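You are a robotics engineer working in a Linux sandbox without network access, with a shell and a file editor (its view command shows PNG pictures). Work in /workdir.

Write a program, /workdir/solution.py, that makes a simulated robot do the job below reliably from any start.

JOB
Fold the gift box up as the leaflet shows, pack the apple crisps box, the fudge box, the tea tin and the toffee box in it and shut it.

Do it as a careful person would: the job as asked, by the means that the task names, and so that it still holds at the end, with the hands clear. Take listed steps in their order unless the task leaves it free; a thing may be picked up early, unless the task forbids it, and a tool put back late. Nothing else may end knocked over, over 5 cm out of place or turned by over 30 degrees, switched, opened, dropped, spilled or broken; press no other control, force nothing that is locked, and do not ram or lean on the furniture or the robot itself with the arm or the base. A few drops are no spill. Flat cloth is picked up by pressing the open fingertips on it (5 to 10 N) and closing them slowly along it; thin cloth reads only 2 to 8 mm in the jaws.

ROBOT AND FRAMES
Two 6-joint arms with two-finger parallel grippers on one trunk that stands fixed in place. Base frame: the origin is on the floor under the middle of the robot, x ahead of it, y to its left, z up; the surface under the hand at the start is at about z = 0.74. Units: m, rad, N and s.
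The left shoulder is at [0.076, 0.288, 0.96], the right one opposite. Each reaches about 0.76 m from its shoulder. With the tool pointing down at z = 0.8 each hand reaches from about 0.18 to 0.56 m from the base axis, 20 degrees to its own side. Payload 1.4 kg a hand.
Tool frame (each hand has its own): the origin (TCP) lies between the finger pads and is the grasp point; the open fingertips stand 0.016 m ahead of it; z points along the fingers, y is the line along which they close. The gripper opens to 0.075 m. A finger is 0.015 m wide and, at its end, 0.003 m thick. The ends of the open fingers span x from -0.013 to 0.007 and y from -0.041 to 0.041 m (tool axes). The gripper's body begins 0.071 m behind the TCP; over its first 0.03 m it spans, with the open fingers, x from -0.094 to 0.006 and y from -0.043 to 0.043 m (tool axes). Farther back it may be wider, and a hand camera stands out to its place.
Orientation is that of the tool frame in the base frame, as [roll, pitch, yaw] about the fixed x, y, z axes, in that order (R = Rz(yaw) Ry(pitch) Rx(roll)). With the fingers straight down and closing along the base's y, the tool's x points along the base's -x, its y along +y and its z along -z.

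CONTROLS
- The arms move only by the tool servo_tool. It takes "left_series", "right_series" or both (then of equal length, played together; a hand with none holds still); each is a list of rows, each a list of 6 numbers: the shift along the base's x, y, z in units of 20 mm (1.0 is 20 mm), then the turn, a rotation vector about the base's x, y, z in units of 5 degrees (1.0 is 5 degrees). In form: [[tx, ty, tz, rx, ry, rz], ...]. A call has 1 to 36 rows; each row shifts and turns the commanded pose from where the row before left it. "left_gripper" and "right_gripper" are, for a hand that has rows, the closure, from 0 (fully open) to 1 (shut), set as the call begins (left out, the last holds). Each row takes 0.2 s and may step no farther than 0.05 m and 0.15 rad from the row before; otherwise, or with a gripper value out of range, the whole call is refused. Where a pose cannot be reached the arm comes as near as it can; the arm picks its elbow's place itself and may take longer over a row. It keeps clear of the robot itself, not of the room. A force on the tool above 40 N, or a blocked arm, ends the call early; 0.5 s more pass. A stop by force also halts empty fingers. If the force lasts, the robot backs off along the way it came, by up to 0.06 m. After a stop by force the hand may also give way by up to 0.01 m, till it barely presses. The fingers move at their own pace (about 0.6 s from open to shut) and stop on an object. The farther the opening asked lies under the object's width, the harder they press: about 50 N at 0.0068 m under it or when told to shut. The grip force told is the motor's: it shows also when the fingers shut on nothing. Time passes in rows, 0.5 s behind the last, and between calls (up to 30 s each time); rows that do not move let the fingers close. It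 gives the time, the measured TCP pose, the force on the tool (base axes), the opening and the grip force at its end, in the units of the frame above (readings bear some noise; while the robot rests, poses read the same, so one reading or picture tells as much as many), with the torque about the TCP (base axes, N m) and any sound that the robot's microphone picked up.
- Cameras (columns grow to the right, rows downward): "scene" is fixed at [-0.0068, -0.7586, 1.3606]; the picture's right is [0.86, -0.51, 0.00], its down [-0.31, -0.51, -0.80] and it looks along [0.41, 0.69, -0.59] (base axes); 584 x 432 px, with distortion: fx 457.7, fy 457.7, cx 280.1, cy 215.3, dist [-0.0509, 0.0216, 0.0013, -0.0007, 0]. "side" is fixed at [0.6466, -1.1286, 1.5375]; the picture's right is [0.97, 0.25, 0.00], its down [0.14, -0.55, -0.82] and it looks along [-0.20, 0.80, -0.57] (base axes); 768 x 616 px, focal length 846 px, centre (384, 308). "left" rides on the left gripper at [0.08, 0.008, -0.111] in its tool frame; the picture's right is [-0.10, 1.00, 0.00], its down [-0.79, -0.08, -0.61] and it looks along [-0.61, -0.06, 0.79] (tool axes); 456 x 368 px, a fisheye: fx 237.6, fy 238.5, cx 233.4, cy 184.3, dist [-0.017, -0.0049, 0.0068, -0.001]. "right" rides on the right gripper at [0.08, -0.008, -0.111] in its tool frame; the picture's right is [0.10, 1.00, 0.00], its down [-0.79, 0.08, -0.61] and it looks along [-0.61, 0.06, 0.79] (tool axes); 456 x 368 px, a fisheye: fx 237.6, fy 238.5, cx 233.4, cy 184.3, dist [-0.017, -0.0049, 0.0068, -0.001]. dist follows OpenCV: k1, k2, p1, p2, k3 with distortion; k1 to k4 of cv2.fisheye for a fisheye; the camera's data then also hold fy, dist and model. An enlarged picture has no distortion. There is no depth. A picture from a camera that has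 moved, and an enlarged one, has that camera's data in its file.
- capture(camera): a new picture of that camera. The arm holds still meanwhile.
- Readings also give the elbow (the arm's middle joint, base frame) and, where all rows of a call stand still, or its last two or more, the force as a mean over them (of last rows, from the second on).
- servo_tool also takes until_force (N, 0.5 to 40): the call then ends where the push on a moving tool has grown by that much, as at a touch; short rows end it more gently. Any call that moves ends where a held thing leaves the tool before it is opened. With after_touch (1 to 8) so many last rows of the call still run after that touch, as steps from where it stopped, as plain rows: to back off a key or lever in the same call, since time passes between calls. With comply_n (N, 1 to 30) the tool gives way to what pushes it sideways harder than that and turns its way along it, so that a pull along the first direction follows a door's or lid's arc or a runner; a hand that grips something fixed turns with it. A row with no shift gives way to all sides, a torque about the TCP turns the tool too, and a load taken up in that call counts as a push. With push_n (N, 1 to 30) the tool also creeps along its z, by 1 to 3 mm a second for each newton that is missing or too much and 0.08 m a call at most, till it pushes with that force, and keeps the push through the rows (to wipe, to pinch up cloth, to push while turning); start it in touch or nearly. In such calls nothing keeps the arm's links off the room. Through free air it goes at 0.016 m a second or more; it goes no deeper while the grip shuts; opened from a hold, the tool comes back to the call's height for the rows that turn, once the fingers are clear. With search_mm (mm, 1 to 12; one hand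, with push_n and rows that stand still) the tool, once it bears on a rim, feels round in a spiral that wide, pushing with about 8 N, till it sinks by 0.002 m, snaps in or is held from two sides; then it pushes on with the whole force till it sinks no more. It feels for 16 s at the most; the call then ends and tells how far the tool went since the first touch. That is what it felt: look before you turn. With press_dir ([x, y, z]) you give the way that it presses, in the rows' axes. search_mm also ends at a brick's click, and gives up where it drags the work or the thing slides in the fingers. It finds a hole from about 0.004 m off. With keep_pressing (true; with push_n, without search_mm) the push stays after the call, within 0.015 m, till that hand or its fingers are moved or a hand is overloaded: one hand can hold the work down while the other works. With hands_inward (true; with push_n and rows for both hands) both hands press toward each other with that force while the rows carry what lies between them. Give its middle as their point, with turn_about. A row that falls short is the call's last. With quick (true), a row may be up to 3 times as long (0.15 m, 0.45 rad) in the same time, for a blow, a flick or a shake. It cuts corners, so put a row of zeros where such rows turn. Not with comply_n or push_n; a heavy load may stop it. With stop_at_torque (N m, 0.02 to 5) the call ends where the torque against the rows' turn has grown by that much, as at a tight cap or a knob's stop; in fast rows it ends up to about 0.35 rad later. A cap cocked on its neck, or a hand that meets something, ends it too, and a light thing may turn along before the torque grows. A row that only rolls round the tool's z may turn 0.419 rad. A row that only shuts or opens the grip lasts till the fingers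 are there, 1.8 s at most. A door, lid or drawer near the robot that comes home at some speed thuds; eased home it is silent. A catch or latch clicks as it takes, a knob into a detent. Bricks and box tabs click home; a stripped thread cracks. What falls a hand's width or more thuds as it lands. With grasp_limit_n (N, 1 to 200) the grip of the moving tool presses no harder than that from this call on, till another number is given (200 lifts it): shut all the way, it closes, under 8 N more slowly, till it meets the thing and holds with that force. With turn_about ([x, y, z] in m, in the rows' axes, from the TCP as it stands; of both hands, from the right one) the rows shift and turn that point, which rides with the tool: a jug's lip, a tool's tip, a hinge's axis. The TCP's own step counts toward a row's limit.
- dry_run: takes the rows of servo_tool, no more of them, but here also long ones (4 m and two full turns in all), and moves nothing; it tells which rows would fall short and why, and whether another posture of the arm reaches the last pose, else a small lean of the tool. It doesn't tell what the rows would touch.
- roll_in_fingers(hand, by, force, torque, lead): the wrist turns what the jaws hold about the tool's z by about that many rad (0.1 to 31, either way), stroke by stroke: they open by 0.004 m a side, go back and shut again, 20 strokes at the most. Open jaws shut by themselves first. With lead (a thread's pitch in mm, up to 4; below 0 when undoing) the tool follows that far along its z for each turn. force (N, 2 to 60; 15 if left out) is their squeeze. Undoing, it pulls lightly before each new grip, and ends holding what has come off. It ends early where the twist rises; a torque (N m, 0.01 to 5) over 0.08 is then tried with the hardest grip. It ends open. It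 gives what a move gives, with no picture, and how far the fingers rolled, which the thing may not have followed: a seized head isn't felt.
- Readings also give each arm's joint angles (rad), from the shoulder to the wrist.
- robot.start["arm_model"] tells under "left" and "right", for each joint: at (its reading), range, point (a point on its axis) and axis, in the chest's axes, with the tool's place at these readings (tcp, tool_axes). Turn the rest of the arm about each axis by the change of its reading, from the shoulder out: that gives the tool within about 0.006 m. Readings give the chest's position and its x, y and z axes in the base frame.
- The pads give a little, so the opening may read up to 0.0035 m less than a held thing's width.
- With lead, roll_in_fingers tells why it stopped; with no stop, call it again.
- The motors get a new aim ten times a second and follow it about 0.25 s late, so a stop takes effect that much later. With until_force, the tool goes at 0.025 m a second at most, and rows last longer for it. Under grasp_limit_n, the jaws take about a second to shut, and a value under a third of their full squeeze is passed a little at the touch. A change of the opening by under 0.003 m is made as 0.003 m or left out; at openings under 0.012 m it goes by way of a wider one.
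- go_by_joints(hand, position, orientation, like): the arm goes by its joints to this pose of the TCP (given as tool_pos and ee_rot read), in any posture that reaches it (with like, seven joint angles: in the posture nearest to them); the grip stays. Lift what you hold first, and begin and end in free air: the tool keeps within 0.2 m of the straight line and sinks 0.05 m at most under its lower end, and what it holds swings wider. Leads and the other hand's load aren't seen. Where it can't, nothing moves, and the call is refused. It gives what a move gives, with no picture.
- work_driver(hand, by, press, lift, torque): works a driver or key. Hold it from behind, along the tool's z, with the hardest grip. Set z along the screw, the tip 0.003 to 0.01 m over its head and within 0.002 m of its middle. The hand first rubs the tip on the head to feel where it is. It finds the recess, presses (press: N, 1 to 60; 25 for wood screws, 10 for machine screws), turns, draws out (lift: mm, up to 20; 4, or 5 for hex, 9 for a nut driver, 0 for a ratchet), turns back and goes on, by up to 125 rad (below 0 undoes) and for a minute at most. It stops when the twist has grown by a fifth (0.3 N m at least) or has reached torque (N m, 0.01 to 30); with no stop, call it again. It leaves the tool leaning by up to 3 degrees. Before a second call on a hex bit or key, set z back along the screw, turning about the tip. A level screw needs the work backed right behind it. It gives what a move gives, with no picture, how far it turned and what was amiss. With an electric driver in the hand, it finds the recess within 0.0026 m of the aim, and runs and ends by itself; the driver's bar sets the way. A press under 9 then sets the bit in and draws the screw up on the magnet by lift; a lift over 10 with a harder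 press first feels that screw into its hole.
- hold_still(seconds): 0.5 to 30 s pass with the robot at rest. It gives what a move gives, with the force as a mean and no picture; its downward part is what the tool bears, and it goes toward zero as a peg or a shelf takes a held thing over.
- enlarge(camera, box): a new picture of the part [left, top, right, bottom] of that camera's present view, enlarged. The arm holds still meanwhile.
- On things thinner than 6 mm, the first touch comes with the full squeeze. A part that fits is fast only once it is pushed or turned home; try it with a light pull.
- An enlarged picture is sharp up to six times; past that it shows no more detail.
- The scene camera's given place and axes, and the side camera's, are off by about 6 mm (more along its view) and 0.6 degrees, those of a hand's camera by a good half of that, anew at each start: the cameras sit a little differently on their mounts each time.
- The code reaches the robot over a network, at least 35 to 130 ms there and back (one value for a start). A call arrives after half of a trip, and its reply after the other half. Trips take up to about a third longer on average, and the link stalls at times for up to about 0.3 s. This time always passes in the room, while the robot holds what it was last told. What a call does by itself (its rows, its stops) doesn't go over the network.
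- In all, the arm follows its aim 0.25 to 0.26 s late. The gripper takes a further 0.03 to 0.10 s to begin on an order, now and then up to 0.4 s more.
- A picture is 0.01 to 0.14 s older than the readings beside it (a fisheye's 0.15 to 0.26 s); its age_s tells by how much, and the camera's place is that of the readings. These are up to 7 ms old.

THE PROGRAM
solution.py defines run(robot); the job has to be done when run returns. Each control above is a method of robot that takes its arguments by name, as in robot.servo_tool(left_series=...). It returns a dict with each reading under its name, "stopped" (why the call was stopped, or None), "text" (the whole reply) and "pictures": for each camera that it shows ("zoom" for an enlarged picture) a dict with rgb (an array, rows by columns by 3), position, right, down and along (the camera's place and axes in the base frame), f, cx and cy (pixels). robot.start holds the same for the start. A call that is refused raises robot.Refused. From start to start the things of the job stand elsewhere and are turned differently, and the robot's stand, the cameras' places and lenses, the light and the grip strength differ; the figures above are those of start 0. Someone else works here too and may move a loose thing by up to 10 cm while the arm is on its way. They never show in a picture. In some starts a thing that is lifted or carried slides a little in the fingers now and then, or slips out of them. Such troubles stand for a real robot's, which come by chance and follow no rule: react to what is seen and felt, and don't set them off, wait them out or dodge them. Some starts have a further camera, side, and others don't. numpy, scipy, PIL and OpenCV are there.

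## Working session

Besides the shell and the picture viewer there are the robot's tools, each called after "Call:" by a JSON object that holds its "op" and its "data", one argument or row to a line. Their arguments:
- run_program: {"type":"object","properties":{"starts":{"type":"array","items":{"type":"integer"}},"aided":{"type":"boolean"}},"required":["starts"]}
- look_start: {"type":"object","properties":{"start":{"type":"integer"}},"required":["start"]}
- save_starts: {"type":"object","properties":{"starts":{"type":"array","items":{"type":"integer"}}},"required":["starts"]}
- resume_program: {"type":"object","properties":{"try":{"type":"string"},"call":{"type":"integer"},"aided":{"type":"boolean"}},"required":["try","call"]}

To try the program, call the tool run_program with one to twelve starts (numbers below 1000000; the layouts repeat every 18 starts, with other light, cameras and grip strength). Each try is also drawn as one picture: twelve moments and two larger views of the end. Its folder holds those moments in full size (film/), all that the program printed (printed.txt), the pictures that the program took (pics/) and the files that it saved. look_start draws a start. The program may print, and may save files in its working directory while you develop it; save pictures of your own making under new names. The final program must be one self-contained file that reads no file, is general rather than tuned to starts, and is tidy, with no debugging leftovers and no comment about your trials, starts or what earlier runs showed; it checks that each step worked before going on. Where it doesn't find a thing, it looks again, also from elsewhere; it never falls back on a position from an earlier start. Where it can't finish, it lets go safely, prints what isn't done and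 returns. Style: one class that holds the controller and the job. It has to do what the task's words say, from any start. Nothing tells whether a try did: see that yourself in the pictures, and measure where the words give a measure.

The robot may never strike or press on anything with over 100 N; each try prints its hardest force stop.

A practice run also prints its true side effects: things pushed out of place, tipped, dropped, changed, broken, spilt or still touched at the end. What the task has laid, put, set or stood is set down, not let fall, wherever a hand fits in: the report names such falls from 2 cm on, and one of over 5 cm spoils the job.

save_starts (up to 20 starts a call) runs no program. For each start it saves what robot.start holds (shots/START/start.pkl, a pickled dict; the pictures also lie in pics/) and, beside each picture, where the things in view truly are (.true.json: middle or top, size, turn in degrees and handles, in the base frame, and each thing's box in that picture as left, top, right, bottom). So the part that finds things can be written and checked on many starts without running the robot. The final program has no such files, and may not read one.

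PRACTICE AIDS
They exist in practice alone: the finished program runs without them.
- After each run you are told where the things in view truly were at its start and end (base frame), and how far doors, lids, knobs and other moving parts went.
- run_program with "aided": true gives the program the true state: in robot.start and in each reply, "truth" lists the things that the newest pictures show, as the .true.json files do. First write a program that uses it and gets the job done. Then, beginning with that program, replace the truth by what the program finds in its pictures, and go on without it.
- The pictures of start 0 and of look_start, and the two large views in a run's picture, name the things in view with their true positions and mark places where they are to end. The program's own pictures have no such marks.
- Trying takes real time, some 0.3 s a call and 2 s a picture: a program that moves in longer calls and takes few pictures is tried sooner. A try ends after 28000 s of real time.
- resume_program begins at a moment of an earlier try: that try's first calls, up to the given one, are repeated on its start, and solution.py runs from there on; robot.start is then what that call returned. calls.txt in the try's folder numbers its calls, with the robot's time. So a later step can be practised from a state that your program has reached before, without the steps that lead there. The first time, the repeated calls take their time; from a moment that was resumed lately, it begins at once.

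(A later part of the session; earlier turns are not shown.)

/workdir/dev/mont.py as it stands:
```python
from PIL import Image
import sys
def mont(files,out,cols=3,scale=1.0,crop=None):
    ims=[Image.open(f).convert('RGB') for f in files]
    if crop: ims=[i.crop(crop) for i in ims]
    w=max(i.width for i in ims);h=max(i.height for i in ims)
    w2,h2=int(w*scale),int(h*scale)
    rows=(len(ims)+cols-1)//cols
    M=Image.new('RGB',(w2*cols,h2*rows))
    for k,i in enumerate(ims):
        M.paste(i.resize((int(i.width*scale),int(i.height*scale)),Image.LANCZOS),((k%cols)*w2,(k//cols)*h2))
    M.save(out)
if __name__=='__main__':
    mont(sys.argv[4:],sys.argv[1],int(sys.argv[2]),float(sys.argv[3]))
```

```bash
cd /workdir; cp bak/solution_103.py solution.py; cat src/p6_sides.py
```

```text
    # ---------------------------------------------------------------- the side walls

    def abreast(self, hand, point, lean, finger=0, force=(0, 0), moment=0, u=-22, back=-20):
        """A loaded pose at the hand's own side of the box. Point and force are given as (outward, up)."""
        side = SIDE[hand]
        return self.press(hand, [u, point[0] * side, point[1]], tilt(0, back, lean * side),
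                          [0, force[0] * side, force[1]], (6, finger * side, 0), X * moment * side)

    def follow(self, holder):
        """Let the box's place go with the hand that holds it."""
        tip = self.pose(holder)[0]
        if self.anchor is not None:
            self.box = self.box + np.r_[(tip - self.anchor)[:2], 0]
        self.anchor = tip

    def lift_side(self, hand):
        """While the other hand tips the box, get a finger under the side panel, lift it and pinch it."""
        side, holder = SIDE[hand], OTHER[hand]
        held = self.pose(holder)

        def tipped(angle):
            return self.loaded(holder, self.hinged(held, [0, -105 * side, 0], X * side, angle), -Z * 10,
                               X * side * np.interp(angle, [0, 4, 7], [-0.8, 0, 0.14]))

        def under(angle, force):
            point = SIDE_CREASE + 130.5 * arc(angle) + 2 * arc(angle - 90) - 20 * arc(36)
            return self.abreast(hand, point, 54, 28, force * arc(angle + 90))

        self.approach(hand, self.abreast(hand, [215, 130], 20), FULL_GAP, height=110)
        self.locate(hand)
        self.anchor = held[0]
        ready = self.abreast(hand, [258, 12], 54, 28)
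        self.travel(hand, shifted(ready, Z * 40), gap=56)
        self.play({holder: [tipped(angle) for angle in (2, 4, 6, 7, 7)], hand: [shifted(ready, Z * 20), ready]})
        self.move(hand, [self.abreast(hand, [217, 12], 54, 28)], step=12)
        #D self.peek('under')
        self.play({holder: [tipped(angle) for angle in range(6, -1, -1)],
                   hand: [under(angle, (angle - 12) / 7) for angle in np.linspace(13, 20, 7)]})
        self.move(hand, [under(angle, 1.4) for angle in (24, 28, 32, 36)])
        self.follow(holder)
        #D self.peek('side up')
        self.move(hand, [self.at_ridge(hand, 36, 36, out, finger) for out, finger in ((30, 11), (-1, 4), (-1, 0))],
                  20, step=12)
        return 1.3 < self.grip(hand, 0, squeeze=200) < 5

    def at_ridge(self, hand, outer, inner, out, finger=0, force=(0, 0), moment=0):
        """The jaws round the inner wall, their tips near the ridge; both walls' slopes are given."""
        point = SIDE_CREASE + WALL_HEIGHT * arc(outer) + out * arc(inner)
        return self.abreast(hand, point, 90 - inner, finger, force, moment)

    def retake_wall(self, holder):
        """Let the back wall spring back and bring it upright again, with a new grip on the holder's ear."""
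        self.leave_ear(holder)
        self.folds['back'] = 44
        if self.raise_wall(OTHER[holder], WORKPLACE, press=10) != holder:
            self.hand_over(holder)
            self.swing(holder, 93, press=10)

    def crease_side(self, hand):
        """Kink a side panel at its ridge and raise its outer wall, so that both will give way there later."""
        for attempt in range(5):
            if self.lift_side(hand):
                break
            self.move(hand, [self.at_ridge(hand, 36, 36, 100)], 56, step=20)
            if attempt % 2 or self.gap(OTHER[hand]) < 1.3:
                self.retake_wall(OTHER[hand])
        else:
            raise RuntimeError('a side panel could not be lifted')
        kink = ((32, 50, 1), (26, 62, 2), (20, 72, 3), (14, 82, 3), (8, 90, 3), (3, 96, 4), (0, 103, 6),
                (0, 113, 8), (0, 113, 8))
        self.move(hand, [self.at_ridge(hand, outer, inner, 1.5, 0, (0, -force), 0.3) for outer, inner, force in kink],
                  step=12)
        #D self.peek('kinked')
        self.move(hand, [self.at_ridge(hand, 3, 101, 2, 0, (0, -2))]
                  + [self.at_ridge(hand, outer, 92, 2, 0, 2.5 * min(1, outer / 25) * arc(outer + 90))
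                     for outer in (*range(10, 91, 10), 92, 92)])
        #D self.peek('raised')
        self.move(hand, [self.at_ridge(hand, outer, inner, 2) for outer, inner in ((80, 95), (65, 100), (50, 100))])
        self.follow(OTHER[hand])
        self.move(hand, [self.at_ridge(hand, 50, 100, out) for out in (2, 85)], 37, step=20)
        self.folds.update({('outer', SIDE[hand]): 42, ('ridge', SIDE[hand]): 47})
        #D self.peek('side free')

    def prepare_sides(self):
        """With the back wall held upright, each hand in turn creases its side panel."""
        holder = self.raise_wall('left', WORKPLACE, press=10)
        for hand in OTHER[holder], holder:
            if hand == holder:
                self.hand_over(OTHER[hand])
                self.swing(OTHER[hand], 93, press=10)
            self.crease_side(hand)

    def clamp_ears(self, hand):
        """Pinch both ears of one side together, while the other hand brings the two walls upright."""
        side, helper = SIDE[hand], OTHER[hand]
        tool = tilt(0, -30)
        point = np.array([2, EAR_CREASE * side, 23])
        self.approach(hand, backed(self.at(point, tool), 120), FULL_GAP, height=135)
        self.locate(hand)
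        self.move(hand, [backed(self.at(point, tool), 55)] * 2, 26, step=25)
        self.settle(hand, self.at(point, tool))
        self.grip(hand, 0, rows=5, squeeze=14)
        self.move(hand, [self.loaded(hand, self.aim(hand), -Z * 5)] * 2)
        #D self.peek('clamped')
        del self.ears[helper]
        self.move(helper, [self.at(self.tip(helper), tilt(0, -36))] * 2, step=20)
        self.grip(helper, 22, rows=1)
        ear = self.at([-26, -EAR_CREASE * side, 37], tilt(0, -34))
        self.move(helper, [ear] * 2, step=12)
        self.grip(helper, 0, squeeze=200)
        self.move(helper, [self.loaded(helper, self.hinged(ear, FRONT_CREASE, Y, angle), -Z * force, Y * moment)
                           for angle, force, moment in [(4, 5, 0.1), (8, 10, 0.25)] + [(10, 15, 0.4)] * 3])
        self.grip(hand, 0, rows=2, squeeze=200)
        self.move(hand, [self.press(hand, self.tip(hand), tool, -Z * 10, moment=X * side * 0.5)] * 2)
        ear = self.hinged(ear, FRONT_CREASE, Y, 9)
        self.move(helper, [ear] * 2, step=20)
        self.move(helper, [ear, ear, shifted(ear, Z * 100)], 22, step=25)
        self.folds.update(front=90, back=90)
        #D self.peek('walls upright')

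    def view_side(self, hand, **doubts):
        self.approach(hand, self.abreast(hand, [200, 170], 20), FULL_GAP, height=135)
        self.locate(hand, **doubts)
        self.anchor = self.pose(OTHER[hand])[0]

    def roll_side(self, hand):
        """Raise the outer wall with one finger while the other rolls the inner wall down into the box.

        Returns whether the fingers got down on both sides of the wall."""
        def raising(outer, radius, lean, gap, force=0, away=(0, 0)):
            point = SIDE_CREASE + radius * arc(outer) + 2 * arc(outer - 90) + away
            return self.abreast(hand, point, lean, gap / 2, force * arc(outer + 90), u=4, back=-25)

        def rolling(inner, radius, lean, force, u=4, back=-25):
            point = [96.2, 64.8] + radius * arc(90 + inner) + 2.5 * arc(inner)
            gap = (104.5 - point[0]) / cos(lean)
            self.move(hand, [self.abreast(hand, point, lean, -gap / 2, (0, -force), u=u, back=back)] * 2, gap)

        low = np.clip(self.folds['outer', SIDE[hand]] - 3, 15, 35)
        self.travel(hand, raising(low, 53, 50, 58, 0, (75, 60)), gap=58)
        self.move(hand, [raising(low, 53, 50, 58, 0, (70, 0))] * 2, step=25)
        self.move(hand, [raising(low, 53, 50, 58, 0.5), raising(45, 53, 50, 58, 1)], step=12)
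        #D self.peek('funnel')
        for outer, radius, lean, gap in ((60, 52, 42, 50), (75, 51, 35, 45), (90, 48, 32, 42)):
            self.move(hand, [raising(outer, radius, lean, gap, outer / 30)] * 2, gap, step=12)
        self.follow(OTHER[hand])
        #D self.peek('outer up')
        for step in ((110, 28, 30, 4), (130, 35, 22, 3.5), (150, 41, 10, 3)):
            rolling(*step)
        self.follow(OTHER[hand])
        if self.tip(hand)[2] > 48:
            return False
        rolling(152, 43, 3, 0, 22, -47)
        self.follow(OTHER[hand])
        #D self.peek('rolled')
        return True

    def latch_side(self, hand, clamped):
        """Squeeze the rolled wall shut and press its ridge down with the palm. Returns whether the tabs clicked.

        A clamp on the far ears leans the front and back walls in, where they would jam the inner wall's ends,
        so it is opened while the palm presses."""
        side, holder, clicks = SIDE[hand], OTHER[hand], self.clicks
        point, hold = np.array([24, 99.7 * side, 26]), self.aim(holder)
        palm = point + tilt(0, -47) @ PALM_EDGE

        def astride(lean=0, inward=0):
            return self.at(point - Y * side * inward, tilt(0, -47, lean * side))

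        def pressing(force, moment=0):
            return self.press(hand, [*palm[:2], 68.5], tilt(0, -47), [1, 0, -force], PALM_EDGE, -Y * moment)

        self.move(hand, [astride(12 - 1.2 * inward, inward) for inward in (10, 8, 6, 4, 2, 0, 0)], 0, squeeze=7)
        for harder in 0, 4:
            for _ in range(3):
                self.move(hand, [astride(lean) for lean in (5, 12, 12, 5, 0, 0)], 0, squeeze=25)
                if self.gap(hand) < 10.5:
                    break
            #D self.peek('squeezed'); self.tell('at', hand)
            if self.gap(hand) < 6:
                break
            self.move(hand, [astride(), astride(), pressing(2), pressing(5), pressing(5)], 13)
            slack = self.pose(holder)
            if clamped:
                self.move(holder, [slack] * 2)
                self.grip(holder, 13)
                #D self.peek('clamp open'); self.tell('at', hand, PALM_EDGE)
            self.move(hand, [pressing(2)] * 2 + [pressing(force) for force in (2, 2, 2, 6, 10)], 0, squeeze=11 + harder)
            #D self.peek('eased'); self.tell('at', hand, PALM_EDGE); self.tell('holder', holder)
            # Shut jaws bring the tabs over their slots, but their friction takes up the palm's force
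            # unless a moment levers the palm down about the fingertips.
            for force, moment, gap in ((14, 0.5, None), (19, 1, None), (22, 1.2, None), (18, 0.2, 13),
                                       (18, 0.6, 0), (22, 1.2, None), (20, 0.2, 13)):
                if self.clicks == clicks:
                    self.move(hand, [pressing(force + harder, moment)] * 4, gap, squeeze=11 + harder)
                    #D self.peek('pressed %d' % force); self.tell('at', hand, PALM_EDGE)
            if self.clicks > clicks:
                self.move(hand, [pressing(force) for force in (8, 8, 8, 13, 18, 18)], 14)
            elif clamped:
                self.move(holder, [slack] * 4, 0, squeeze=200)
                self.move(holder, [hold] * 2)
            self.move(hand, [astride()] * 3)
            if self.clicks > clicks:
                break
        self.grip(hand, 30, rows=2, squeeze=200)
        #D self.peek('latched %s' % (self.clicks - clicks))
        return self.clicks > clicks

    def close_side(self, hand, clamped=False):
        side = SIDE[hand]
        states = [{('outer', side): outer, ('ridge', side): ridge, ('inner', side): inner}
                  for outer, ridge, inner in ((90, 85, 95), (52, 43, 58), (50, 55, 3))]
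        for _ in range(4):
            if self.roll_side(hand) and self.latch_side(hand, clamped):
                return self.folds.update(states[0])
            self.move(hand, [shifted(self.aim(hand), [-20, 0, 110])], 44, step=20)
            self.follow(OTHER[hand])
            self.view_side(hand, maybe=states)
        raise RuntimeError('the tabs of a side wall did not click')

    def let_go(self, hand):
        pose = self.at(self.tip(hand), tilt(0, -30))
        self.move(hand, [pose] * 2)
        self.move(hand, [pose, pose, shifted(pose, [-10, 0, 110])], 30, step=25)

    def roll_sides(self):
        """Close one side while the ears of the other are clamped, then hold that wall and close the second."""
        for _ in range(3):
            first = next(iter(self.ears))
            second = OTHER[first]
            self.clamp_ears(second)
            self.view_side(first, loose=[('outer', SIDE[first])], maybe=[{'back': 44}])
            if self.folds['back'] > 80:
                break
            self.let_go(second)
            self.folds['front'] = 83
            self.raise_wall(first, WORKPLACE, press=10)
        else:
            raise RuntimeError('the front and back walls could not be held upright')
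        self.close_side(first, clamped=True)
        tool, point = tilt(0, -30), np.array([-2, 99.7 * SIDE[first], 22])
        self.move(first, [self.at(point + Z * 8, tool)] + [self.at(point, tool)] * 2)
        self.require(6 < self.grip(first, 0, rows=4, squeeze=200) < 13, 'a side wall did not stay rolled')
        self.move(first, [self.press(first, self.tip(first), tool, -Z * 8)] * 2)
        self.let_go(second)
        self.view_side(second, loose=[('outer', SIDE[second])])
        self.close_side(second)
        for hand in second, first:
            self.let_go(hand)
        #D self.peek('tray')
```

```bash
cd /workdir; cat src/p4_items.py; cat dev/wide.py; cat dev/lt.sh
```

```text
    # ---------------------------------------------------------------- the items

    def hand_for(self, name):
        place = np.r_[self.items[name][:2], 0]
        return 'left' if place[1] + self.local(place)[1] > 0 else 'right'

    def neighbours(self, name):
        return [place[:2] for other, place in self.items.items() if other != name]

    def fits(self, hand, name, pose):
        """Whether the arm reaches a pose at an item, with the hand's body clear of the table and the other items."""
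        hull = pose[0] + HULL[HULL[:, 2] < 0] @ pose[1].T
        floor = np.where(cdist(hull[:, :2], self.neighbours(name)).min(axis=1) < 85, 40, 10)
        return (hull[:, 2] > floor).all() and self.room(hand, pose).min() > 0

    def grasp(self, hand, name):
        """The most upright pose that has the jaws round an item's long sides, or None where none is in reach."""
        x, y, heading = self.items[name]
        inward = np.degrees(np.arctan2(y - SHOULDER[hand][1], x)) - 30 * SIDE[hand]
        options = itertools.product((0, 180), (0, -15, 15), range(-48, 49, 8), (0, -8, 8))
        costs = {(flip + twist, back, left): abs(back) / 45 + (twist / 20) ** 2 + (left / 12) ** 2
                 + 0.05 * (1 - cos(heading + flip - inward)) for flip, twist, back, left in options}
        for (twist, back, left), cost in sorted(costs.items(), key=lambda option: option[1]):
            tip = np.array([x, y, max(6, ITEMS[name][0][2] - 16 - 9 * min(cost, 1))])
            pose = tip, turn(Z, heading + twist) @ tilt(0, back, left)
            if cost < 1.05 and self.fits(hand, name, pose):
                return pose
        return None

    def touch(self, hand, name):
        """The most upright pose in reach that has the fingertips on an item's top."""
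        place = self.items[name][:2]
        away = unit(place - SHOULDER[hand][:2])
        for nearer, lean in itertools.product((0, 8, 14), range(20, 59, 2)):
            pose = (np.r_[place - away * nearer, ITEMS[name][0][2]],
                    turn(Z, np.degrees(np.arctan2(away[1], away[0]))) @ tilt(-90 * SIDE[hand], -lean))
            if self.fits(hand, name, pose):
                return pose
        raise RuntimeError('the %s is out of reach' % name)

    def space(self, name, places):
        """How clear of the blank and of the other items this item would be at these places."""
        rim = self.placed(self.frames(self.box, self.folds), RIM_HALF, RIM)[:, :2]
        return min(cdist(places, rim).min() + 30, cdist(places, self.neighbours(name)).min(), 105)

    def drag(self, hand, name):
        """Draw an item that lies too far off toward the robot, with the fingertips on its top."""
        pose, place = self.touch(hand, name), self.items[name][:2]
        home = unit((SHOULDER[hand] - pose[0]) * [1, 1, 0])
        paths = [np.outer(np.linspace(0, 110, 12), turn(Z, angle) @ home) for angle in (0, 15, -15, 30, -30, 45, -45)]
        path = max(paths, key=lambda path: self.space(name, place + path[2:, :2])
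                   - max(0, abs(place[1] + path[-1, 1]) - 480))
        self.move(hand, [shifted(pose, Z * 15)] * 3, 0, squeeze=200)
        self.move(hand, [self.loaded(hand, shifted(pose, shift), self.axes().T @ (unit(path[-1]) - Z * 3))
                         for shift in (path[0], path[0], *path, path[-1])], step=10)
        self.move(hand, [shifted(pose, path[-1] + Z * lift) for lift in (0, 40)])
        self.items[name] = self.items[name] + path[-1]

    def pick(self, hand, name):
        """Close in on an item by sight, grip it and lift it. Returns the hand's pose in the item's frame."""
        near = False
        for _ in range(16):
            expected = self.items[name]
            pose = self.grasp(hand, name) or self.touch(hand, name)
            self.approach(hand, backed(pose, 45 if near else 120), FULL_GAP, height=45)
            misfit = self.sight(name, [self.look(hand)])
            if not near and misfit > 0.14:
                self.scout(name)
            if not (near and misfit < 0.08 and np.linalg.norm((self.items[name] - expected)[:2]) < 15):
                near = misfit < 0.1
                continue
            near, pose = False, self.grasp(hand, name)
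            if not pose:
                self.drag(hand, name)
                continue
            self.move(hand, [backed(pose, 35)] * 2)
            self.settle(hand, pose)
            while self.gap(hand) - self.grip(hand, 0, rows=7, squeeze=ITEM_SQUEEZE) > 3:
                pass
            if self.holds(hand, name) and self.sight(name, [self.look(hand)]) < 0.14:
                tip, tool = self.pose(hand)
                heading = turn(Z, self.items[name][2])
                offset = heading.T @ (tip - np.r_[self.items[name][:2], 0])
                if abs(offset[0]) < 16 and offset[2] < pose[0][2] + 10:
                    self.travel(hand, backed(pose, -45 / pose[1][2, 2]))
                    return offset * [1, 0, 1], heading.T @ tool
            self.grip(hand, FULL_GAP)
            self.move(hand, [backed(pose, 60)])
        raise RuntimeError('the %s could not be picked up' % name)

    def holds(self, hand, name):
        return -5 < self.gap(hand) - ITEMS[name][0][1] < 13

    def park(self, name):
        """Set an item down at the side, clear of the folding and easy to take again, with the wrist over the table."""
        for _ in range(4):
            hand = self.hand_for(name)
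            pose = self.grasp(hand, name)
            if abs(self.items[name][1]) > 420 and pose and pose[1][2, 2] < -cos(10):
                return
            offset, tool = self.pick(hand, name)
            options = []
            for x in np.arange(max(300, self.first_place[0] - 60), 521, 15):
                for y, heading in itertools.product((445, 475), (-55, -30, 0, 125, 150, 180)):
                    place = np.array([x, y * SIDE[hand], heading * SIDE[hand]])
                    pose = np.r_[place[:2], 0] + turn(Z, place[2]) @ offset, turn(Z, place[2]) @ tool
                    space, strain = self.space(name, [place[:2]]), max(0, -self.room(hand, pose).min())
                    overhang = max(0, abs(backed(pose, 110)[0] + pose[1] @ WRIST)[1] - 520)
                    cost = x / 50 + y / 100 - space + 300 * strain + overhang / 12 + cos(2 * heading)
                    options.append((cost, place, pose))
            _, place, pose = min(options, key=lambda option: option[0])
            self.travel(hand, shifted(pose, Z * 45))
            if self.holds(hand, name):
                self.move(hand, [shifted(pose, Z * 10), shifted(pose, -Z), shifted(pose, -Z)])
                self.grip(hand, FULL_GAP)
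                self.items[name] = place
            self.travel(hand, backed(self.aim(hand), 110), gap=FULL_GAP)
            if self.sight(name, [self.look(hand)]) > 0.1:
                self.scout(name)
        self.require(abs(self.items[name][1]) > 400, 'the %s could not be set aside' % name)

    def clear_table(self):
        for hand in SIDE:
            names = [name for name in ITEMS if self.hand_for(name) == hand]
            for name in sorted(names, key=lambda name: np.linalg.norm(self.items[name][:2] - SHOULDER[hand][:2])):
                self.park(name)
            self.rest(hand)
"""how far out to the sides the arms get while the table is cleared"""
import sys; sys.path[:0]=['/workdir','/workdir/dev']
from kin import *
from multiprocessing import Pool
def one(k):
    j=job(k); j.robot.lim,j.robot.lean=-99,999; far=[(0,'')]; st=j.robot.servo_tool; lean=[0]
    def servo(**a):
        l=j.leant[0]; r=st(**a); j.reply=r
        for h in SIDE:
            p,i=cloud(h,j.reading(h),70); far[0]=max(far[0],(round((abs(p[:,1])+RAD[i]).max()),h))
        if any(f.name=='park' for f in traceback.extract_stack()) and not any(f.name=='pick' for f in traceback.extract_stack()): lean[0]=max(lean[0],round(l))
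        return r
    j.robot.servo_tool=servo; j.clear_table()
    return k,far[0],'leant',lean[0],[np.round(v).astype(int).tolist() for v in j.items.values()]
with Pool(6) as p:
    for r in p.map(one,range(18)): print(*r)
#!/bin/bash
sed -E 's/ \| err ([-0-9. ]*) tilt ([0-9]+).*gaps/ e \1 t\2 g/; s/(lid|llw|rlw|tf|lfe|lbe|rfe|rbe)=[-0-9]+ ?//g; s/ +/ /g' runs/$1/printed.txt | grep -v "fit \|funnel\|holder" | awk '/^ at /{printf " %s\n",$0;next}{if(p)print "";printf "%s",$0;p=1}' | grep -v '^$' | cut -c1-150
```

```bash
cd /workdir; ls runs | tail -30; ls runs/103_start41; wc -l runs/103_start41/calls.txt; tail -5 runs/103_start41/calls.txt | cut -c1-300; cat runs/103_start41/printed.txt
```

```text
101_start5
101_start7
101_start8
101_start9
102_start20
102_start21
102_start22
102_start23
102_start24
102_start25
102_start26
102_start27
102_start28
102_start29
102_start30
102_start31
103_start27
103_start29
103_start32
103_start33
103_start34
103_start35
103_start36
103_start37
103_start38
103_start39
103_start40
103_start41
104_start27
105_start10
calls.txt
film
film.png
pics
printed.txt
solution.py
489 runs/103_start41/calls.txt
485 909.1 s capture
486 910.8 s servo_tool
487 911.6 s servo_tool
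488 913.5 s servo_tool
489 916.1 s servo_tool
Stopped: the tabs of a side wall did not click. Not done: roll and latch the side walls, pack the items, shut the lid.
```

```bash
cd /workdir; sed -n '/def latch_side/,/def close_side/p' bak/src103/p6_sides.py | head -50; cat src/dev_base.py
```

```text
    def latch_side(self, hand, clamped):
        """Squeeze the rolled wall shut and press its ridge down with the palm. Returns whether the tabs clicked.

        A clamp on the far ears leans the front and back walls in, where they would jam the inner wall's ends,
        so it is opened while the palm presses."""
        side, holder, clicks = SIDE[hand], OTHER[hand], self.clicks
        point, hold = np.array([24, 99.7 * side, 26]), self.aim(holder)
        palm = point + tilt(0, -47) @ PALM_EDGE

        def astride(lean=0, inward=0):
            return self.at(point - Y * side * inward, tilt(0, -47, lean * side))

        def pressing(force, moment=0):
            return self.press(hand, [*palm[:2], 68.5], tilt(0, -47), [1, 0, -force], PALM_EDGE, -Y * moment)

        self.move(hand, [astride(12 - 1.2 * inward, inward) for inward in (10, 8, 6, 4, 2, 0, 0)], 0, squeeze=7)
        for harder in 0, 4:
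            for _ in range(3):
                self.move(hand, [astride(lean) for lean in (5, 12, 12, 5, 0, 0)], 0, squeeze=25)
                if self.gap(hand) < 10.5:
                    break
            #D self.peek('squeezed'); self.tell('at', hand)
            if self.gap(hand) < 6:
                break
            self.move(hand, [astride(), astride(), pressing(2), pressing(5), pressing(9)], 13)
            self.move(hand, [pressing(10 + harder)] * 4, 0, squeeze=11 + harder)
            slack = self.pose(holder)
            if clamped:
                self.move(holder, [slack] * 2)
                self.grip(holder, 13)
            #D self.peek('eased'); self.tell('at', hand, PALM_EDGE); self.tell('holder', holder)
            # Shut jaws bring the tabs over their slots, but their friction takes up the palm's force
            # unless a moment levers the palm down about the fingertips.
            for force, moment, gap in ((14, 0.5, None), (19, 1, None), (22, 1.2, None), (18, 0.2, 13),
                                       (18, 0.6, 0), (22, 1.2, None), (20, 0.2, 13)):
                if self.clicks == clicks:
                    self.move(hand, [pressing(force + harder, moment)] * 4, gap, squeeze=11 + harder)
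                    #D self.peek('pressed %d' % force); self.tell('at', hand, PALM_EDGE)
            if self.clicks > clicks:
                self.move(hand, [pressing(force) for force in (8, 8, 8, 13, 18, 18)], 14)
            elif clamped:
                self.move(holder, [slack] * 4, 0, squeeze=200)
                self.move(holder, [hold] * 2)
            self.move(hand, [astride()] * 3)
            if self.clicks > clicks:
                break
        self.grip(hand, 30, rows=2, squeeze=200)
        #D self.peek('latched %s' % (self.clicks - clicks))
        return self.clicks > clicks



# ======================================================================== DEV ONLY
import pickle, base64, traceback
STATE = None  # STATE_HERE


class Counter:
    def __init__(s, robot, n=0):
        s._r, s.n, s.start, s.Refused, s.log = robot, n, robot.start, robot.Refused, []

    truth = []

    def __getattr__(s, name):
        def call(**k):
            s.n += 1
            if s.n == 800: raise RuntimeError('dev limit')
            try:
                r = getattr(s._r, name)(**k)
            except s.Refused as e:
                print('  !! refused', s.n, name, str(e)[:200])
                raise
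            if r.get('stopped') or 'out of reach' in r['text']:
                print('  !! call', s.n, name, r.get('stopped'), [l[:260] for l in r['text'].split('\n') if 'out of reach' in l][:1])
            if 'truth' in r: s.truth = r['truth'] or s.truth
            s.log.append((s.n, name, {a: b for a, b in r.items() if a != 'pictures'}))
            return r
        return call


KEEP = 'errors scene_error command adrift box first_place folds items ears gauge cams anchor'.split()


class Dev(GiftBoxJob):
    verbose = True

    def __init__(s, robot):
        st = pickle.loads(base64.b64decode(STATE[min(STATE, key=lambda c: abs(c - robot.start['clock']))])) if STATE else {}
        super().__init__(Counter(robot, st.pop('n', 0)))
        s.gauge = None
        s.cams = {c: {k: (v.shape if k == 'rgb' else v) for k, v in p.items()} for c, p in robot.start['pictures'].items()}
        s.__dict__.update(st)
        if st: pickle.dump(dict(st, n=s.robot.n), open('state_%d.pkl' % s.robot.n, 'wb'))

    def mark(s, tag):
        print('== %s  call %d  t=%.0f' % (tag, s.robot.n, s.reply['clock']))
        pickle.dump(dict({k: getattr(s, k) for k in KEEP}, n=s.robot.n), open('state_%d.pkl' % s.robot.n, 'wb'))
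        pickle.dump(s.robot.log, open('log.pkl', 'wb'))

    def truth(s, r=None):
        return {t['name'].replace('gift box ', ''): t for t in s.robot.truth}

    def true_box(s, T):
        b = T['gift box']
        p = np.array([b['centre'][0] * 1000, b['centre'][1] * 1000, (b['yaw'] + 270) % 360 - 180])
        if s.gauge is None:
            s.gauge = p.copy(), s.box.copy()
        a, e = s.gauge
        return np.r_[e[:2] + turn(Z, e[2] - a[2])[:2, :2] @ (p - a)[:2], p[2] + e[2] - a[2]]

    def angles(s, T):
        ab = lambda n: ''.join(w[0] for w in n.split()) if n != 'lid' else n
        return ' '.join(sorted('%s=%.0f' % (ab(k), t['now']) for k, t in T.items() if 'now' in t and abs(t['now']) > 1.5))

    def peek(s, tag='', at=(0, 0, 30), size=400):
        cam = 'side' if 'side' in s.cams else 'scene'
        c = s.cams[cam]
        d = (s.world(at) + TABLE) / 1000 - c['position']
        z = d @ c['along']
        H, W = c['rgb'][:2]
        x, y, w = c['cx'] + c['f'] * (d @ c['right']) / z, c['cy'] + c['f'] * (d @ c['down']) / z, c['f'] * size / 2000 / z
        r = s.robot.enlarge(camera=cam, box=[int(max(0, x - w)), int(max(0, y - w * H / W)), int(min(W, x + w)), int(min(H, y + w * H / W))])
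        T = s.truth(r)
        print('  [%d] %s: %s' % (s.robot.n, tag, s.angles(T)), *(['| err %.0f %.0f %.1f' % tuple(s.true_box(T) - s.box), 'tilt', T['gift box']['tilt']] if 'gift box' in T else []),
              'gaps %.1f %.1f' % (s.gap('left'), s.gap('right')))
        cv2.imwrite('peek_%03d.jpg' % s.robot.n, list(r['pictures'].values())[0]['rgb'][..., ::-1])

    def tell(s, tag, hand, part=(0, 0, 0)):
        print('    %s %s tip' % (tag, hand[0]), np.round(s.tip(hand, part), 1), 'F', np.round(s.axes().T @ s.reply[hand + '_wrist_force'], 1), 'gap %.1f' % s.gap(hand))

    def survey(s):
        super().survey()
        s.gauge = None
        s.peek('surveyed')

    def adjust(s, views):
        m = super().adjust(views)
        print('  adjust', len(views), np.round(s.box, 1), np.round(m, 1))
        return m

    def report(s, views, f, loose):
        sd = np.sqrt(np.diag(f[4]))
        T = s.truth()
        print('  [%d] fit' % s.robot.n, ''.join(v['camera'][0] for v in views), 'n', f[3], '%.0f %.0f %.1f' % tuple(f[0]), 'moved %.0f %.0f %.1f' % tuple(f[0] - s.box),
              ' '.join('%s=%.0f(%.0f)' % (k if type(k) is str else k[0] + '%+d' % k[1], f[1][k], e) for k, e in zip(loose, sd[3:])),
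              *(['| err %.1f %.1f %.1f' % tuple(s.true_box(T) - f[0]), s.angles(T)] if 'gift box' in T else []))
        for v, e in zip(views, f[2]):
            im = np.ascontiguousarray(v['rgb'].copy())
            fr = s.frames(f[0], f[1])
            for pts, col in ((s.project(v, e, s.placed(fr, RIM_HALF, RIM))[::2], (255, 0, 255)), (s.edges(v, e, fr, 3)[3], (0, 255, 0))):
                for q in pts:
                    if abs(q).max() < 2000:
                        cv2.circle(im, (int(q[0] + .5), int(q[1] + .5)), 0, col, -1)
            cv2.imwrite('fit_%03d_%s.png' % (s.robot.n, v['camera']), im[..., ::-1])
        pickle.dump(([{k: x for k, x in v.items() if k not in ('colour', 'vivid', 'light', 'tint')} for v in views], s.box, s.folds, loose), open('views_%03d.pkl' % s.robot.n, 'wb'))

    def sight(s, name, views):
        m = super().sight(name, views)
        T = s.truth().get(name)
        print('  [%d] sight %s misfit %.3f' % (s.robot.n, name, m), np.round(s.items.get(name, 0)), *(['true', T['centre'], T['yaw'], T['tilt']] if T else []), 'gaps %.1f %.1f' % (s.gap('left'), s.gap('right')))
        return m

    def go(s, *steps):
        try:
            for step in steps:
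                name, *args = (step,) if type(step) is str else step
                getattr(s, name)(*args)
                s.mark(step)
        except Exception:
            print(traceback.format_exc()[-500:])
            pickle.dump(s.robot.log, open('log.pkl', 'wb'))
            s.peek('failed')
```

```bash
cd /workdir; ls runs/103_start41/pics | grep png | tail -14 | tr '\n' ' '; python3 dev/mont.py pics/m.png 3 1.0 $(ls runs/103_start41/pics/*.png | tail -6); grep -n "capture" runs/103_start41/calls.txt | tail -8 | tr '\n' ';'
```

```text
299_right.png 305_right.png 317_left.png 328_left.png 338_right.png 350_left.png 365_left.png 378_right.png 392_right.png 411_left.png 425_left.png 474_left.png 523_left.png 537_left.png 320:320 634.5 s capture;332:332 653.6 s capture;346:346 681.7 s capture;364:364 709.2 s capture;377:377 729.0 s capture;424:424 808.9 s capture;472:472 889.6 s capture;485:485 909.1 s capture;
```

View /workdir/pics/m.png

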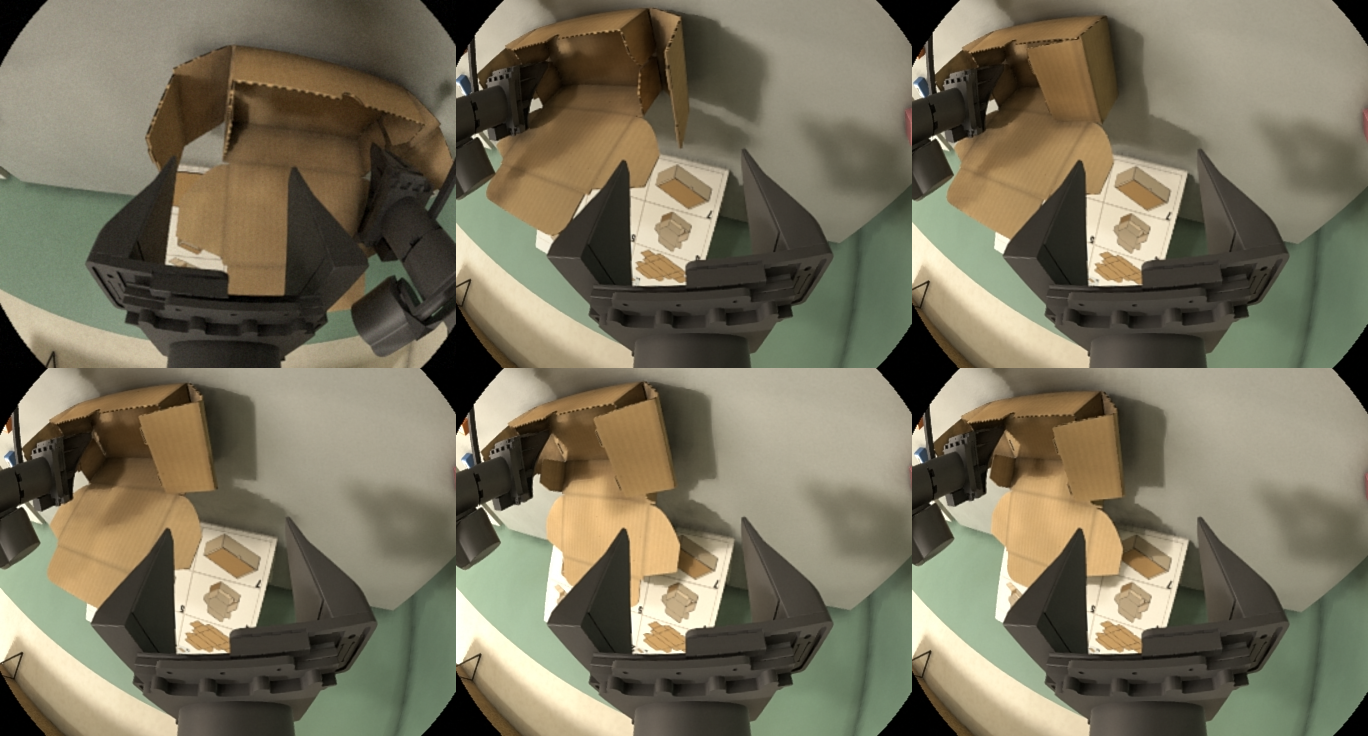

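```bash
cd /workdir; cp bak/src103/p6_sides.py src/; sed -n '/def move(/,/def approach(/p' src/p1*.py | head -150
```

```text
    def move(self, hand, way, gap=None, **options):
        return self.play({hand: way}, None if gap is None else {hand: gap}, **options)

    def grip(self, hand, gap, rows=3, **options):
        self.move(hand, [self.aim(hand)] * rows, gap, **options)
        return self.gap(hand)

    def sweep(self, hand, start, goal):
        """A straight way for the fingertips along which the tool turns as the joints do."""
        start, goal = self.reachable(hand, start), self.reachable(hand, goal)
        first, last = self.solve(hand, start)[0], self.solve(hand, goal)[0]
        count = int(max(np.linalg.norm(goal[0] - start[0]) / 34, np.abs(last - first).max() / 0.115)) + 2
        return [(start[0] + (goal[0] - start[0]) * share, self.links(hand, first + (last - first) * share)[2][1])
                for share in np.linspace(0, 1, count)[1:-1]] + [goal]

    def travel(self, hand, *poses, gap=None):
        """Go through free air, with a short rest at each pose so that no corner is cut."""
        way, last = [], self.aim(hand)
        for pose in poses:
            way += self.sweep(hand, last, pose) + [pose]
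            last = pose
        self.require(self.move(hand, way, gap, step=35), 'the %s hand met something on its way' % hand)
        if hand in self.adrift or np.linalg.norm(self.reading(hand)[0] - self.command[hand][0]) > 7:
            self.realign(hand)

    def realign(self, hand):
        """Make the robot's commanded pose the one that is kept here again."""
        tcp, tool = backed(self.command[hand], TCP_TO_TIP)
        #D print('    realign', hand, np.round(self.reading(hand)[0] - self.command[hand][0]), hand in self.adrift)
        try:
            self.reply = self.robot.go_by_joints(hand=hand, position=((tcp + TABLE) / 1000).tolist(),
                                                 orientation=Rotation.from_matrix(tool).as_euler('xyz').tolist())
        except self.robot.Refused:
            self.command[hand] = self.reading(hand)
        self.adrift.discard(hand)

    def settle(self, hand, pose, gap=None):
        """Come to a pose in free air, and make up for what friction leaves of the way."""
        self.move(hand, [pose, pose], gap)
        for _ in range(2):
            miss = pose[0] - self.pose(hand)[0]
            if 1.5 < np.linalg.norm(miss) < 16:
                self.move(hand, [shifted(self.aim(hand), miss)])

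    @staticmethod
    def require(condition, trouble):
        if not condition:
            raise RuntimeError(trouble)
```

```bash
cd /workdir; for k in 0 1 4 5 8 9 10 14 17; do echo -n "start$k: "; grep -E "pressed|latched|squeezed" runs/101_start$k/printed.txt | sed -E 's/.*\] (pressed [0-9]+|latched [0-9]|squeezed).*/\1/; s/pressed /p/; s/squeezed/|S/; s/latched /L/' | tr '\n' ' '; echo; done; cat dev/kin.py | head -80
```

```text
start0: |S p14 p19 p22 p18 L2 |S p14 p19 p22 L2 
start1: |S p14 p19 p22 p18 L2 |S p14 L2 
start4: |S p14 p19 L2 |S L2 
start5: |S p14 p19 L2 |S L2 
start8: |S p14 p19 p22 p18 p18 p22 p20 |S p14 p19 p22 p18 p18 p22 p20 L2 |S p14 p19 p22 p18 L2 
start9: |S p14 p19 p22 p18 p18 p22 p20 L2 |S p14 p19 L2 
start10: |S p14 p19 p22 p18 p18 p22 p20 |S p14 p19 p22 p18 p18 p22 p20 L0 |S p14 p19 p22 p18 L2 |S p14 p19 p22 L2 
start14: |S p14 p19 p22 L2 |S p14 L2 
start17: |S p14 p19 p22 p18 L2 |S p14 p19 p22 L2 
"""kinematic dry run: no contact, no vision. usage: kin.py layout step..."""
import sys,pickle,re,traceback; sys.path[:0]=['/workdir','/workdir/dev']
import numpy as np
from build import *
from lay import L
NAMES=['fing','fwide','palm','motor','cam','stick','W','J5','J5b','link4','fore']; RAD=np.array([8,8,10,29,17,10,35,42,30,35,35])
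def cloud(h,pose,gap):
    seg=np.linspace; P,ax,(p,R)=GiftBoxJob.links(h,GiftBoxJob.solve(h,pose)[0]); t=lambda v:p+(np.array(v)-[0,0,16])@R.T; y=gap/2
    parts=[t(np.r_[seg([0,y,10],[0,y+12,-60],5),seg([0,-y,10],[0,-y-12,-60],5)]),t(np.r_[seg([-15,y+3,-15],[-80,y+12,-60],5),seg([-15,-y-3,-15],[-80,-y-12,-60],5)]),
      t([[x,y,-78] for x in(-83,-57,-31,-5) for y in(-32,0,32)]),t(seg([-44,0,-100],[-44,0,-150],3)),t([[80,y,z] for y in(-8,8) for z in(-111,-125)]),t(seg([0,0,-115],[60,0,-120],4)),
      [P[4]],seg(P[4],P[4]-ax[4]*60,3)[1:],seg(P[4],P[4]+ax[4]*30,2)[1:],seg(P[4],P[3],3)[1:],seg(P[3],P[2],8)[1:]]
    return np.concatenate(parts),np.concatenate([[i]*len(x) for i,x in enumerate(parts)])
class R:
    class Refused(Exception): pass
    def __init__(s,k):
        s.start=pickle.load(open(f'/workdir/shots/{k}/start.pkl','rb')); s.r={a:b for a,b in s.start.items() if a!='pictures'}; s.t=0; s.n=0
    def servo_tool(s,**k):
        s.n+=1; j=s.job; n=max(len(k.get(h+'_series',[])) for h in SIDE); s.t+=n*.2+.5; worst=(999,); hit=(999,); low=0
        for h in SIDE:
            if h+'_gripper' in k: s.r[h+'_opening']=max((1-k[h+'_gripper'])*.075,s.card(h)/1000)
        where=' '.join(f.name+':%d'%f.lineno for f in traceback.extract_stack() if 'build' in f.filename and f.name not in('play','move','travel','grip'))
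        for i in range(n):
            for h in SIDE:
                if h+'_series' in k:
                    row=np.array(k[h+'_series'][i])
                    if np.linalg.norm(row[:3])*20>50 or np.radians(np.linalg.norm(row[3:])*5)>.15: print('ROW TOO LONG',where,row.round(1))
                    s.r[h+'_tool_pos']=np.array(s.r[h+'_tool_pos'])+row[:3]*.02; s.r[h+'_ee_rot']=(Rotation.from_rotvec(np.radians(row[3:]*5))*Rotation.from_euler('xyz',s.r[h+'_ee_rot'])).as_euler('xyz')
            j.reply=s.r; C={h:cloud(h,j.reading(h),s.r[h+'_opening']*1000) for h in SIDE}
            (a,ia),(b,ib)=C.values(); d=np.linalg.norm(a[:,None]-b[None],axis=2)-RAD[ia][:,None]-RAD[ib][None]; x,y=np.unravel_index(d.argmin(),d.shape); worst=min(worst,(round(d.min()),NAMES[ia[x]],NAMES[ib[y]],i))
            if j.folds.get('back',0)>15 and 'swing' not in where:
                pts=j.placed(j.frames(j.box,j.folds),RIM_HALF,RIM); sel=np.isin(RIM_HALF%len(PANELS),[3,4,5]); pts=pts[sel]
                for h in SIDE:
                    if h+'_series' in k:
                        a,ia=C[h]; d=np.linalg.norm(a[:,None]-pts[None],axis=2).min(1)-RAD[ia]; hit=min(hit,(round(d.min()),h,NAMES[ia[d.argmin()]],i))
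            low=min([low]+[j.room(h,j.reading(h)).min() for h in SIDE])
        if worst[0]<s.lim: print('  arms',worst,where)
        if hit[0]<3: print('  lid',hit,where)
        if low<-.035: print('  room %.2f'%low,where)
        if j.leant[0]>s.lean: print('  leant %.0f'%j.leant[0],j.leant[1],where)
        j.leant=(0,''); return dict(s.r,stopped=None,text='click')
    def card(s,h):
        st=[f.name for f in traceback.extract_stack()]
        return 7 if 'tuck_front_ear' in st else 9 if 'roll_sides' in st else 43 if 'pick' in st or 'stow' in st else 2.3
    def go_by_joints(s,**k): return dict(s.r,stopped=None,text='')
    lim=45; lean=7
class K(GiftBoxJob):
    leant=(0,'')
    def locate(s,*a,loose=(),maybe=()):
        s.robot.t+=.5
        for k in loose: s.folds.setdefault(k,0)
    def share_seen(s,*a): return 1
    def look(s,c): return None
    def follow(s,h): pass
    def loaded(s,h,p,*a,**k): return super().loaded(h,p,*a,**k) if 'L' in sys.argv else s.reachable(h,p)
    def sight(s,n,v): return .02
    def reachable(s,h,p):
        q=super().reachable(h,p); s.leant=max(s.leant,(np.degrees(np.linalg.norm(between(p[1],q[1]))),h)); return q
def job(k):
    r=R(k); j=r.job=K(r); j.box=np.array(L[k][0])*[1000,1000,1]; j.first_place=j.box.copy(); j.items={n:np.array(t)*[1000,1000,1] for n,t in zip(ITEMS,L[k][1])}
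    for h in SIDE: j.rest(h)
    return j
if __name__=='__main__':
    show=sys.argv[2].split(',')
    for k in map(int,sys.argv[1].split(',')):
        j=job(k); print('#### start',k,j.box)
        for st in ['clear_table','back_ears','back_wall','front_wall','front_ears','prepare_sides','roll_sides','pack_items','shut_lid']:
            j.robot.lim,j.robot.lean=(45,7) if st in show else (-99,999)
            getattr(j,st)()
            if st in show: print('==',st,j.robot.n,'t=%.0f'%j.robot.t,j.box.round())
            if st==show[-1]: break
```

```bash
cd /workdir; cmp solution.py bak/solution_103.py && echo "solution.py = 103"; diff src/p6_sides.py bak/src103/p6_sides.py && echo same; sed -n '/def play(/,/def move(/p' src/p1*.py; grep -n "def press" -A12 src/p*.py | head -40; grep -n "def loaded" -A16 src/p*.py
```

```text
solution.py = 103
same
    def play(self, ways, gaps=None, step=15, squeeze=None):
        """Move the hands together through their poses. Returns whether they went all the way."""
        rows = self.rows(ways, step)
        options = {hand + '_gripper': float(1 - gap / FULL_GAP) for hand, gap in (gaps or {}).items()}
        if squeeze:
            options['grasp_limit_n'] = squeeze
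        while any(rows.values()):
            before = dict(self.command)
            now = {hand: poses[:36] for hand, poses in rows.items()}
            options.update({hand + '_series': self.series(hand, poses) for hand, poses in now.items()})
            self.reply, options = self.robot.servo_tool(**options), {}
            self.clicks += self.reply['text'].count('click')
            self.adrift |= {hand for hand in rows if hand + ' hand out of reach' in self.reply['text']}
            stop = self.reply['stopped']
            if not stop:
                self.command.update({hand: poses[-1] for hand, poses in now.items()})
                rows = {hand: poses[36:] for hand, poses in rows.items()}
                continue
            # A stop makes both commands the measured poses, so a hand that held still must press anew.
            self.command = {hand: self.reading(hand) for hand in SIDE}
            self.adrift = set(SIDE)
            rest = {hand: [self.truly(hand, before[hand])] for hand in SIDE if hand not in rows}
            if 'left the tool' not in stop:
                if rest:
                    self.play(rest)
                return False
            row = int(stop.split('row ')[1].split()[0])
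            for hand, poses in rows.items():
                rest[hand] = [self.truly(hand, pose) for pose in poses[min(row, len(poses)) - 1:]]
            rows = self.rows(rest, step)
        return True

    def move(self, hand, way, gap=None, **options):
src/p1_arm.py:121:    def press(self, hand, point, orientation, force, part=(0, 0, 0), moment=(0, 0, 0)):
src/p1_arm.py-122-        return self.loaded(hand, self.at(point, orientation, part), force, moment, part)
src/p1_arm.py-123-
src/p1_arm.py-124-    # ---------------------------------------------------------------- readings and moves
src/p1_arm.py-125-
src/p1_arm.py-126-    def reading(self, hand):
src/p1_arm.py-127-        tool = Rotation.from_euler('xyz', self.reply[hand + '_ee_rot']).as_matrix()
src/p1_arm.py-128-        return np.array(self.reply[hand + '_tool_pos']) * 1000 - TABLE + tool[:, 2] * TCP_TO_TIP, tool
src/p1_arm.py-129-
src/p1_arm.py-130-    def pose(self, hand):
src/p1_arm.py-131-        return self.truly(hand, self.reading(hand))
src/p1_arm.py-132-
src/p1_arm.py-133-    def aim(self, hand):
--
src/p6_sides.py:171:        def pressing(force, moment=0):
src/p6_sides.py-172-            return self.press(hand, [*palm[:2], 68.5], tilt(0, -47), [1, 0, -force], PALM_EDGE, -Y * moment)
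src/p6_sides.py-173-
src/p6_sides.py-174-        self.move(hand, [astride(12 - 1.2 * inward, inward) for inward in (10, 8, 6, 4, 2, 0, 0)], 0, squeeze=7)
src/p6_sides.py-175-        for harder in 0, 4:
src/p6_sides.py-176-            for _ in range(3):
src/p6_sides.py-177-                self.move(hand, [astride(lean) for lean in (5, 12, 12, 5, 0, 0)], 0, squeeze=25)
src/p6_sides.py-178-                if self.gap(hand) < 10.5:
src/p6_sides.py-179-                    break
src/p6_sides.py-180-            #D self.peek('squeezed'); self.tell('at', hand)
src/p6_sides.py-181-            if self.gap(hand) < 6:
src/p6_sides.py-182-                break
src/p6_sides.py-183-            self.move(hand, [astride(), astride(), pressing(2), pressing(5), pressing(9)], 13)
src/p1_arm.py:112:    def loaded(self, hand, pose, force, moment=(0, 0, 0), part=(0, 0, 0)):
src/p1_arm.py-113-        """The command at which the soft arm, held at the pose, exerts this force and moment."""
src/p1_arm.py-114-        pose = self.reachable(hand, pose)
src/p1_arm.py-115-        joints = self.solve(hand, pose)[0]
src/p1_arm.py-116-        places, axes, _ = self.links(hand, joints)
src/p1_arm.py-117-        levers = (pose[0] + pose[1] @ np.asarray(part, float) - places) / 1000
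src/p1_arm.py-118-        torques = np.cross(axes, levers) @ self.axes() @ force + axes @ self.axes() @ moment
src/p1_arm.py-119-        return self.links(hand, joints + torques / JOINT_STIFFNESS)[2]
src/p1_arm.py-120-
src/p1_arm.py-121-    def press(self, hand, point, orientation, force, part=(0, 0, 0), moment=(0, 0, 0)):
src/p1_arm.py-122-        return self.loaded(hand, self.at(point, orientation, part), force, moment, part)
src/p1_arm.py-123-
src/p1_arm.py-124-    # ---------------------------------------------------------------- readings and moves
src/p1_arm.py-125-
src/p1_arm.py-126-    def reading(self, hand):
src/p1_arm.py-127-        tool = Rotation.from_euler('xyz', self.reply[hand + '_ee_rot']).as_matrix()
src/p1_arm.py-128-        return np.array(self.reply[hand + '_tool_pos']) * 1000 - TABLE + tool[:, 2] * TCP_TO_TIP, tool
```

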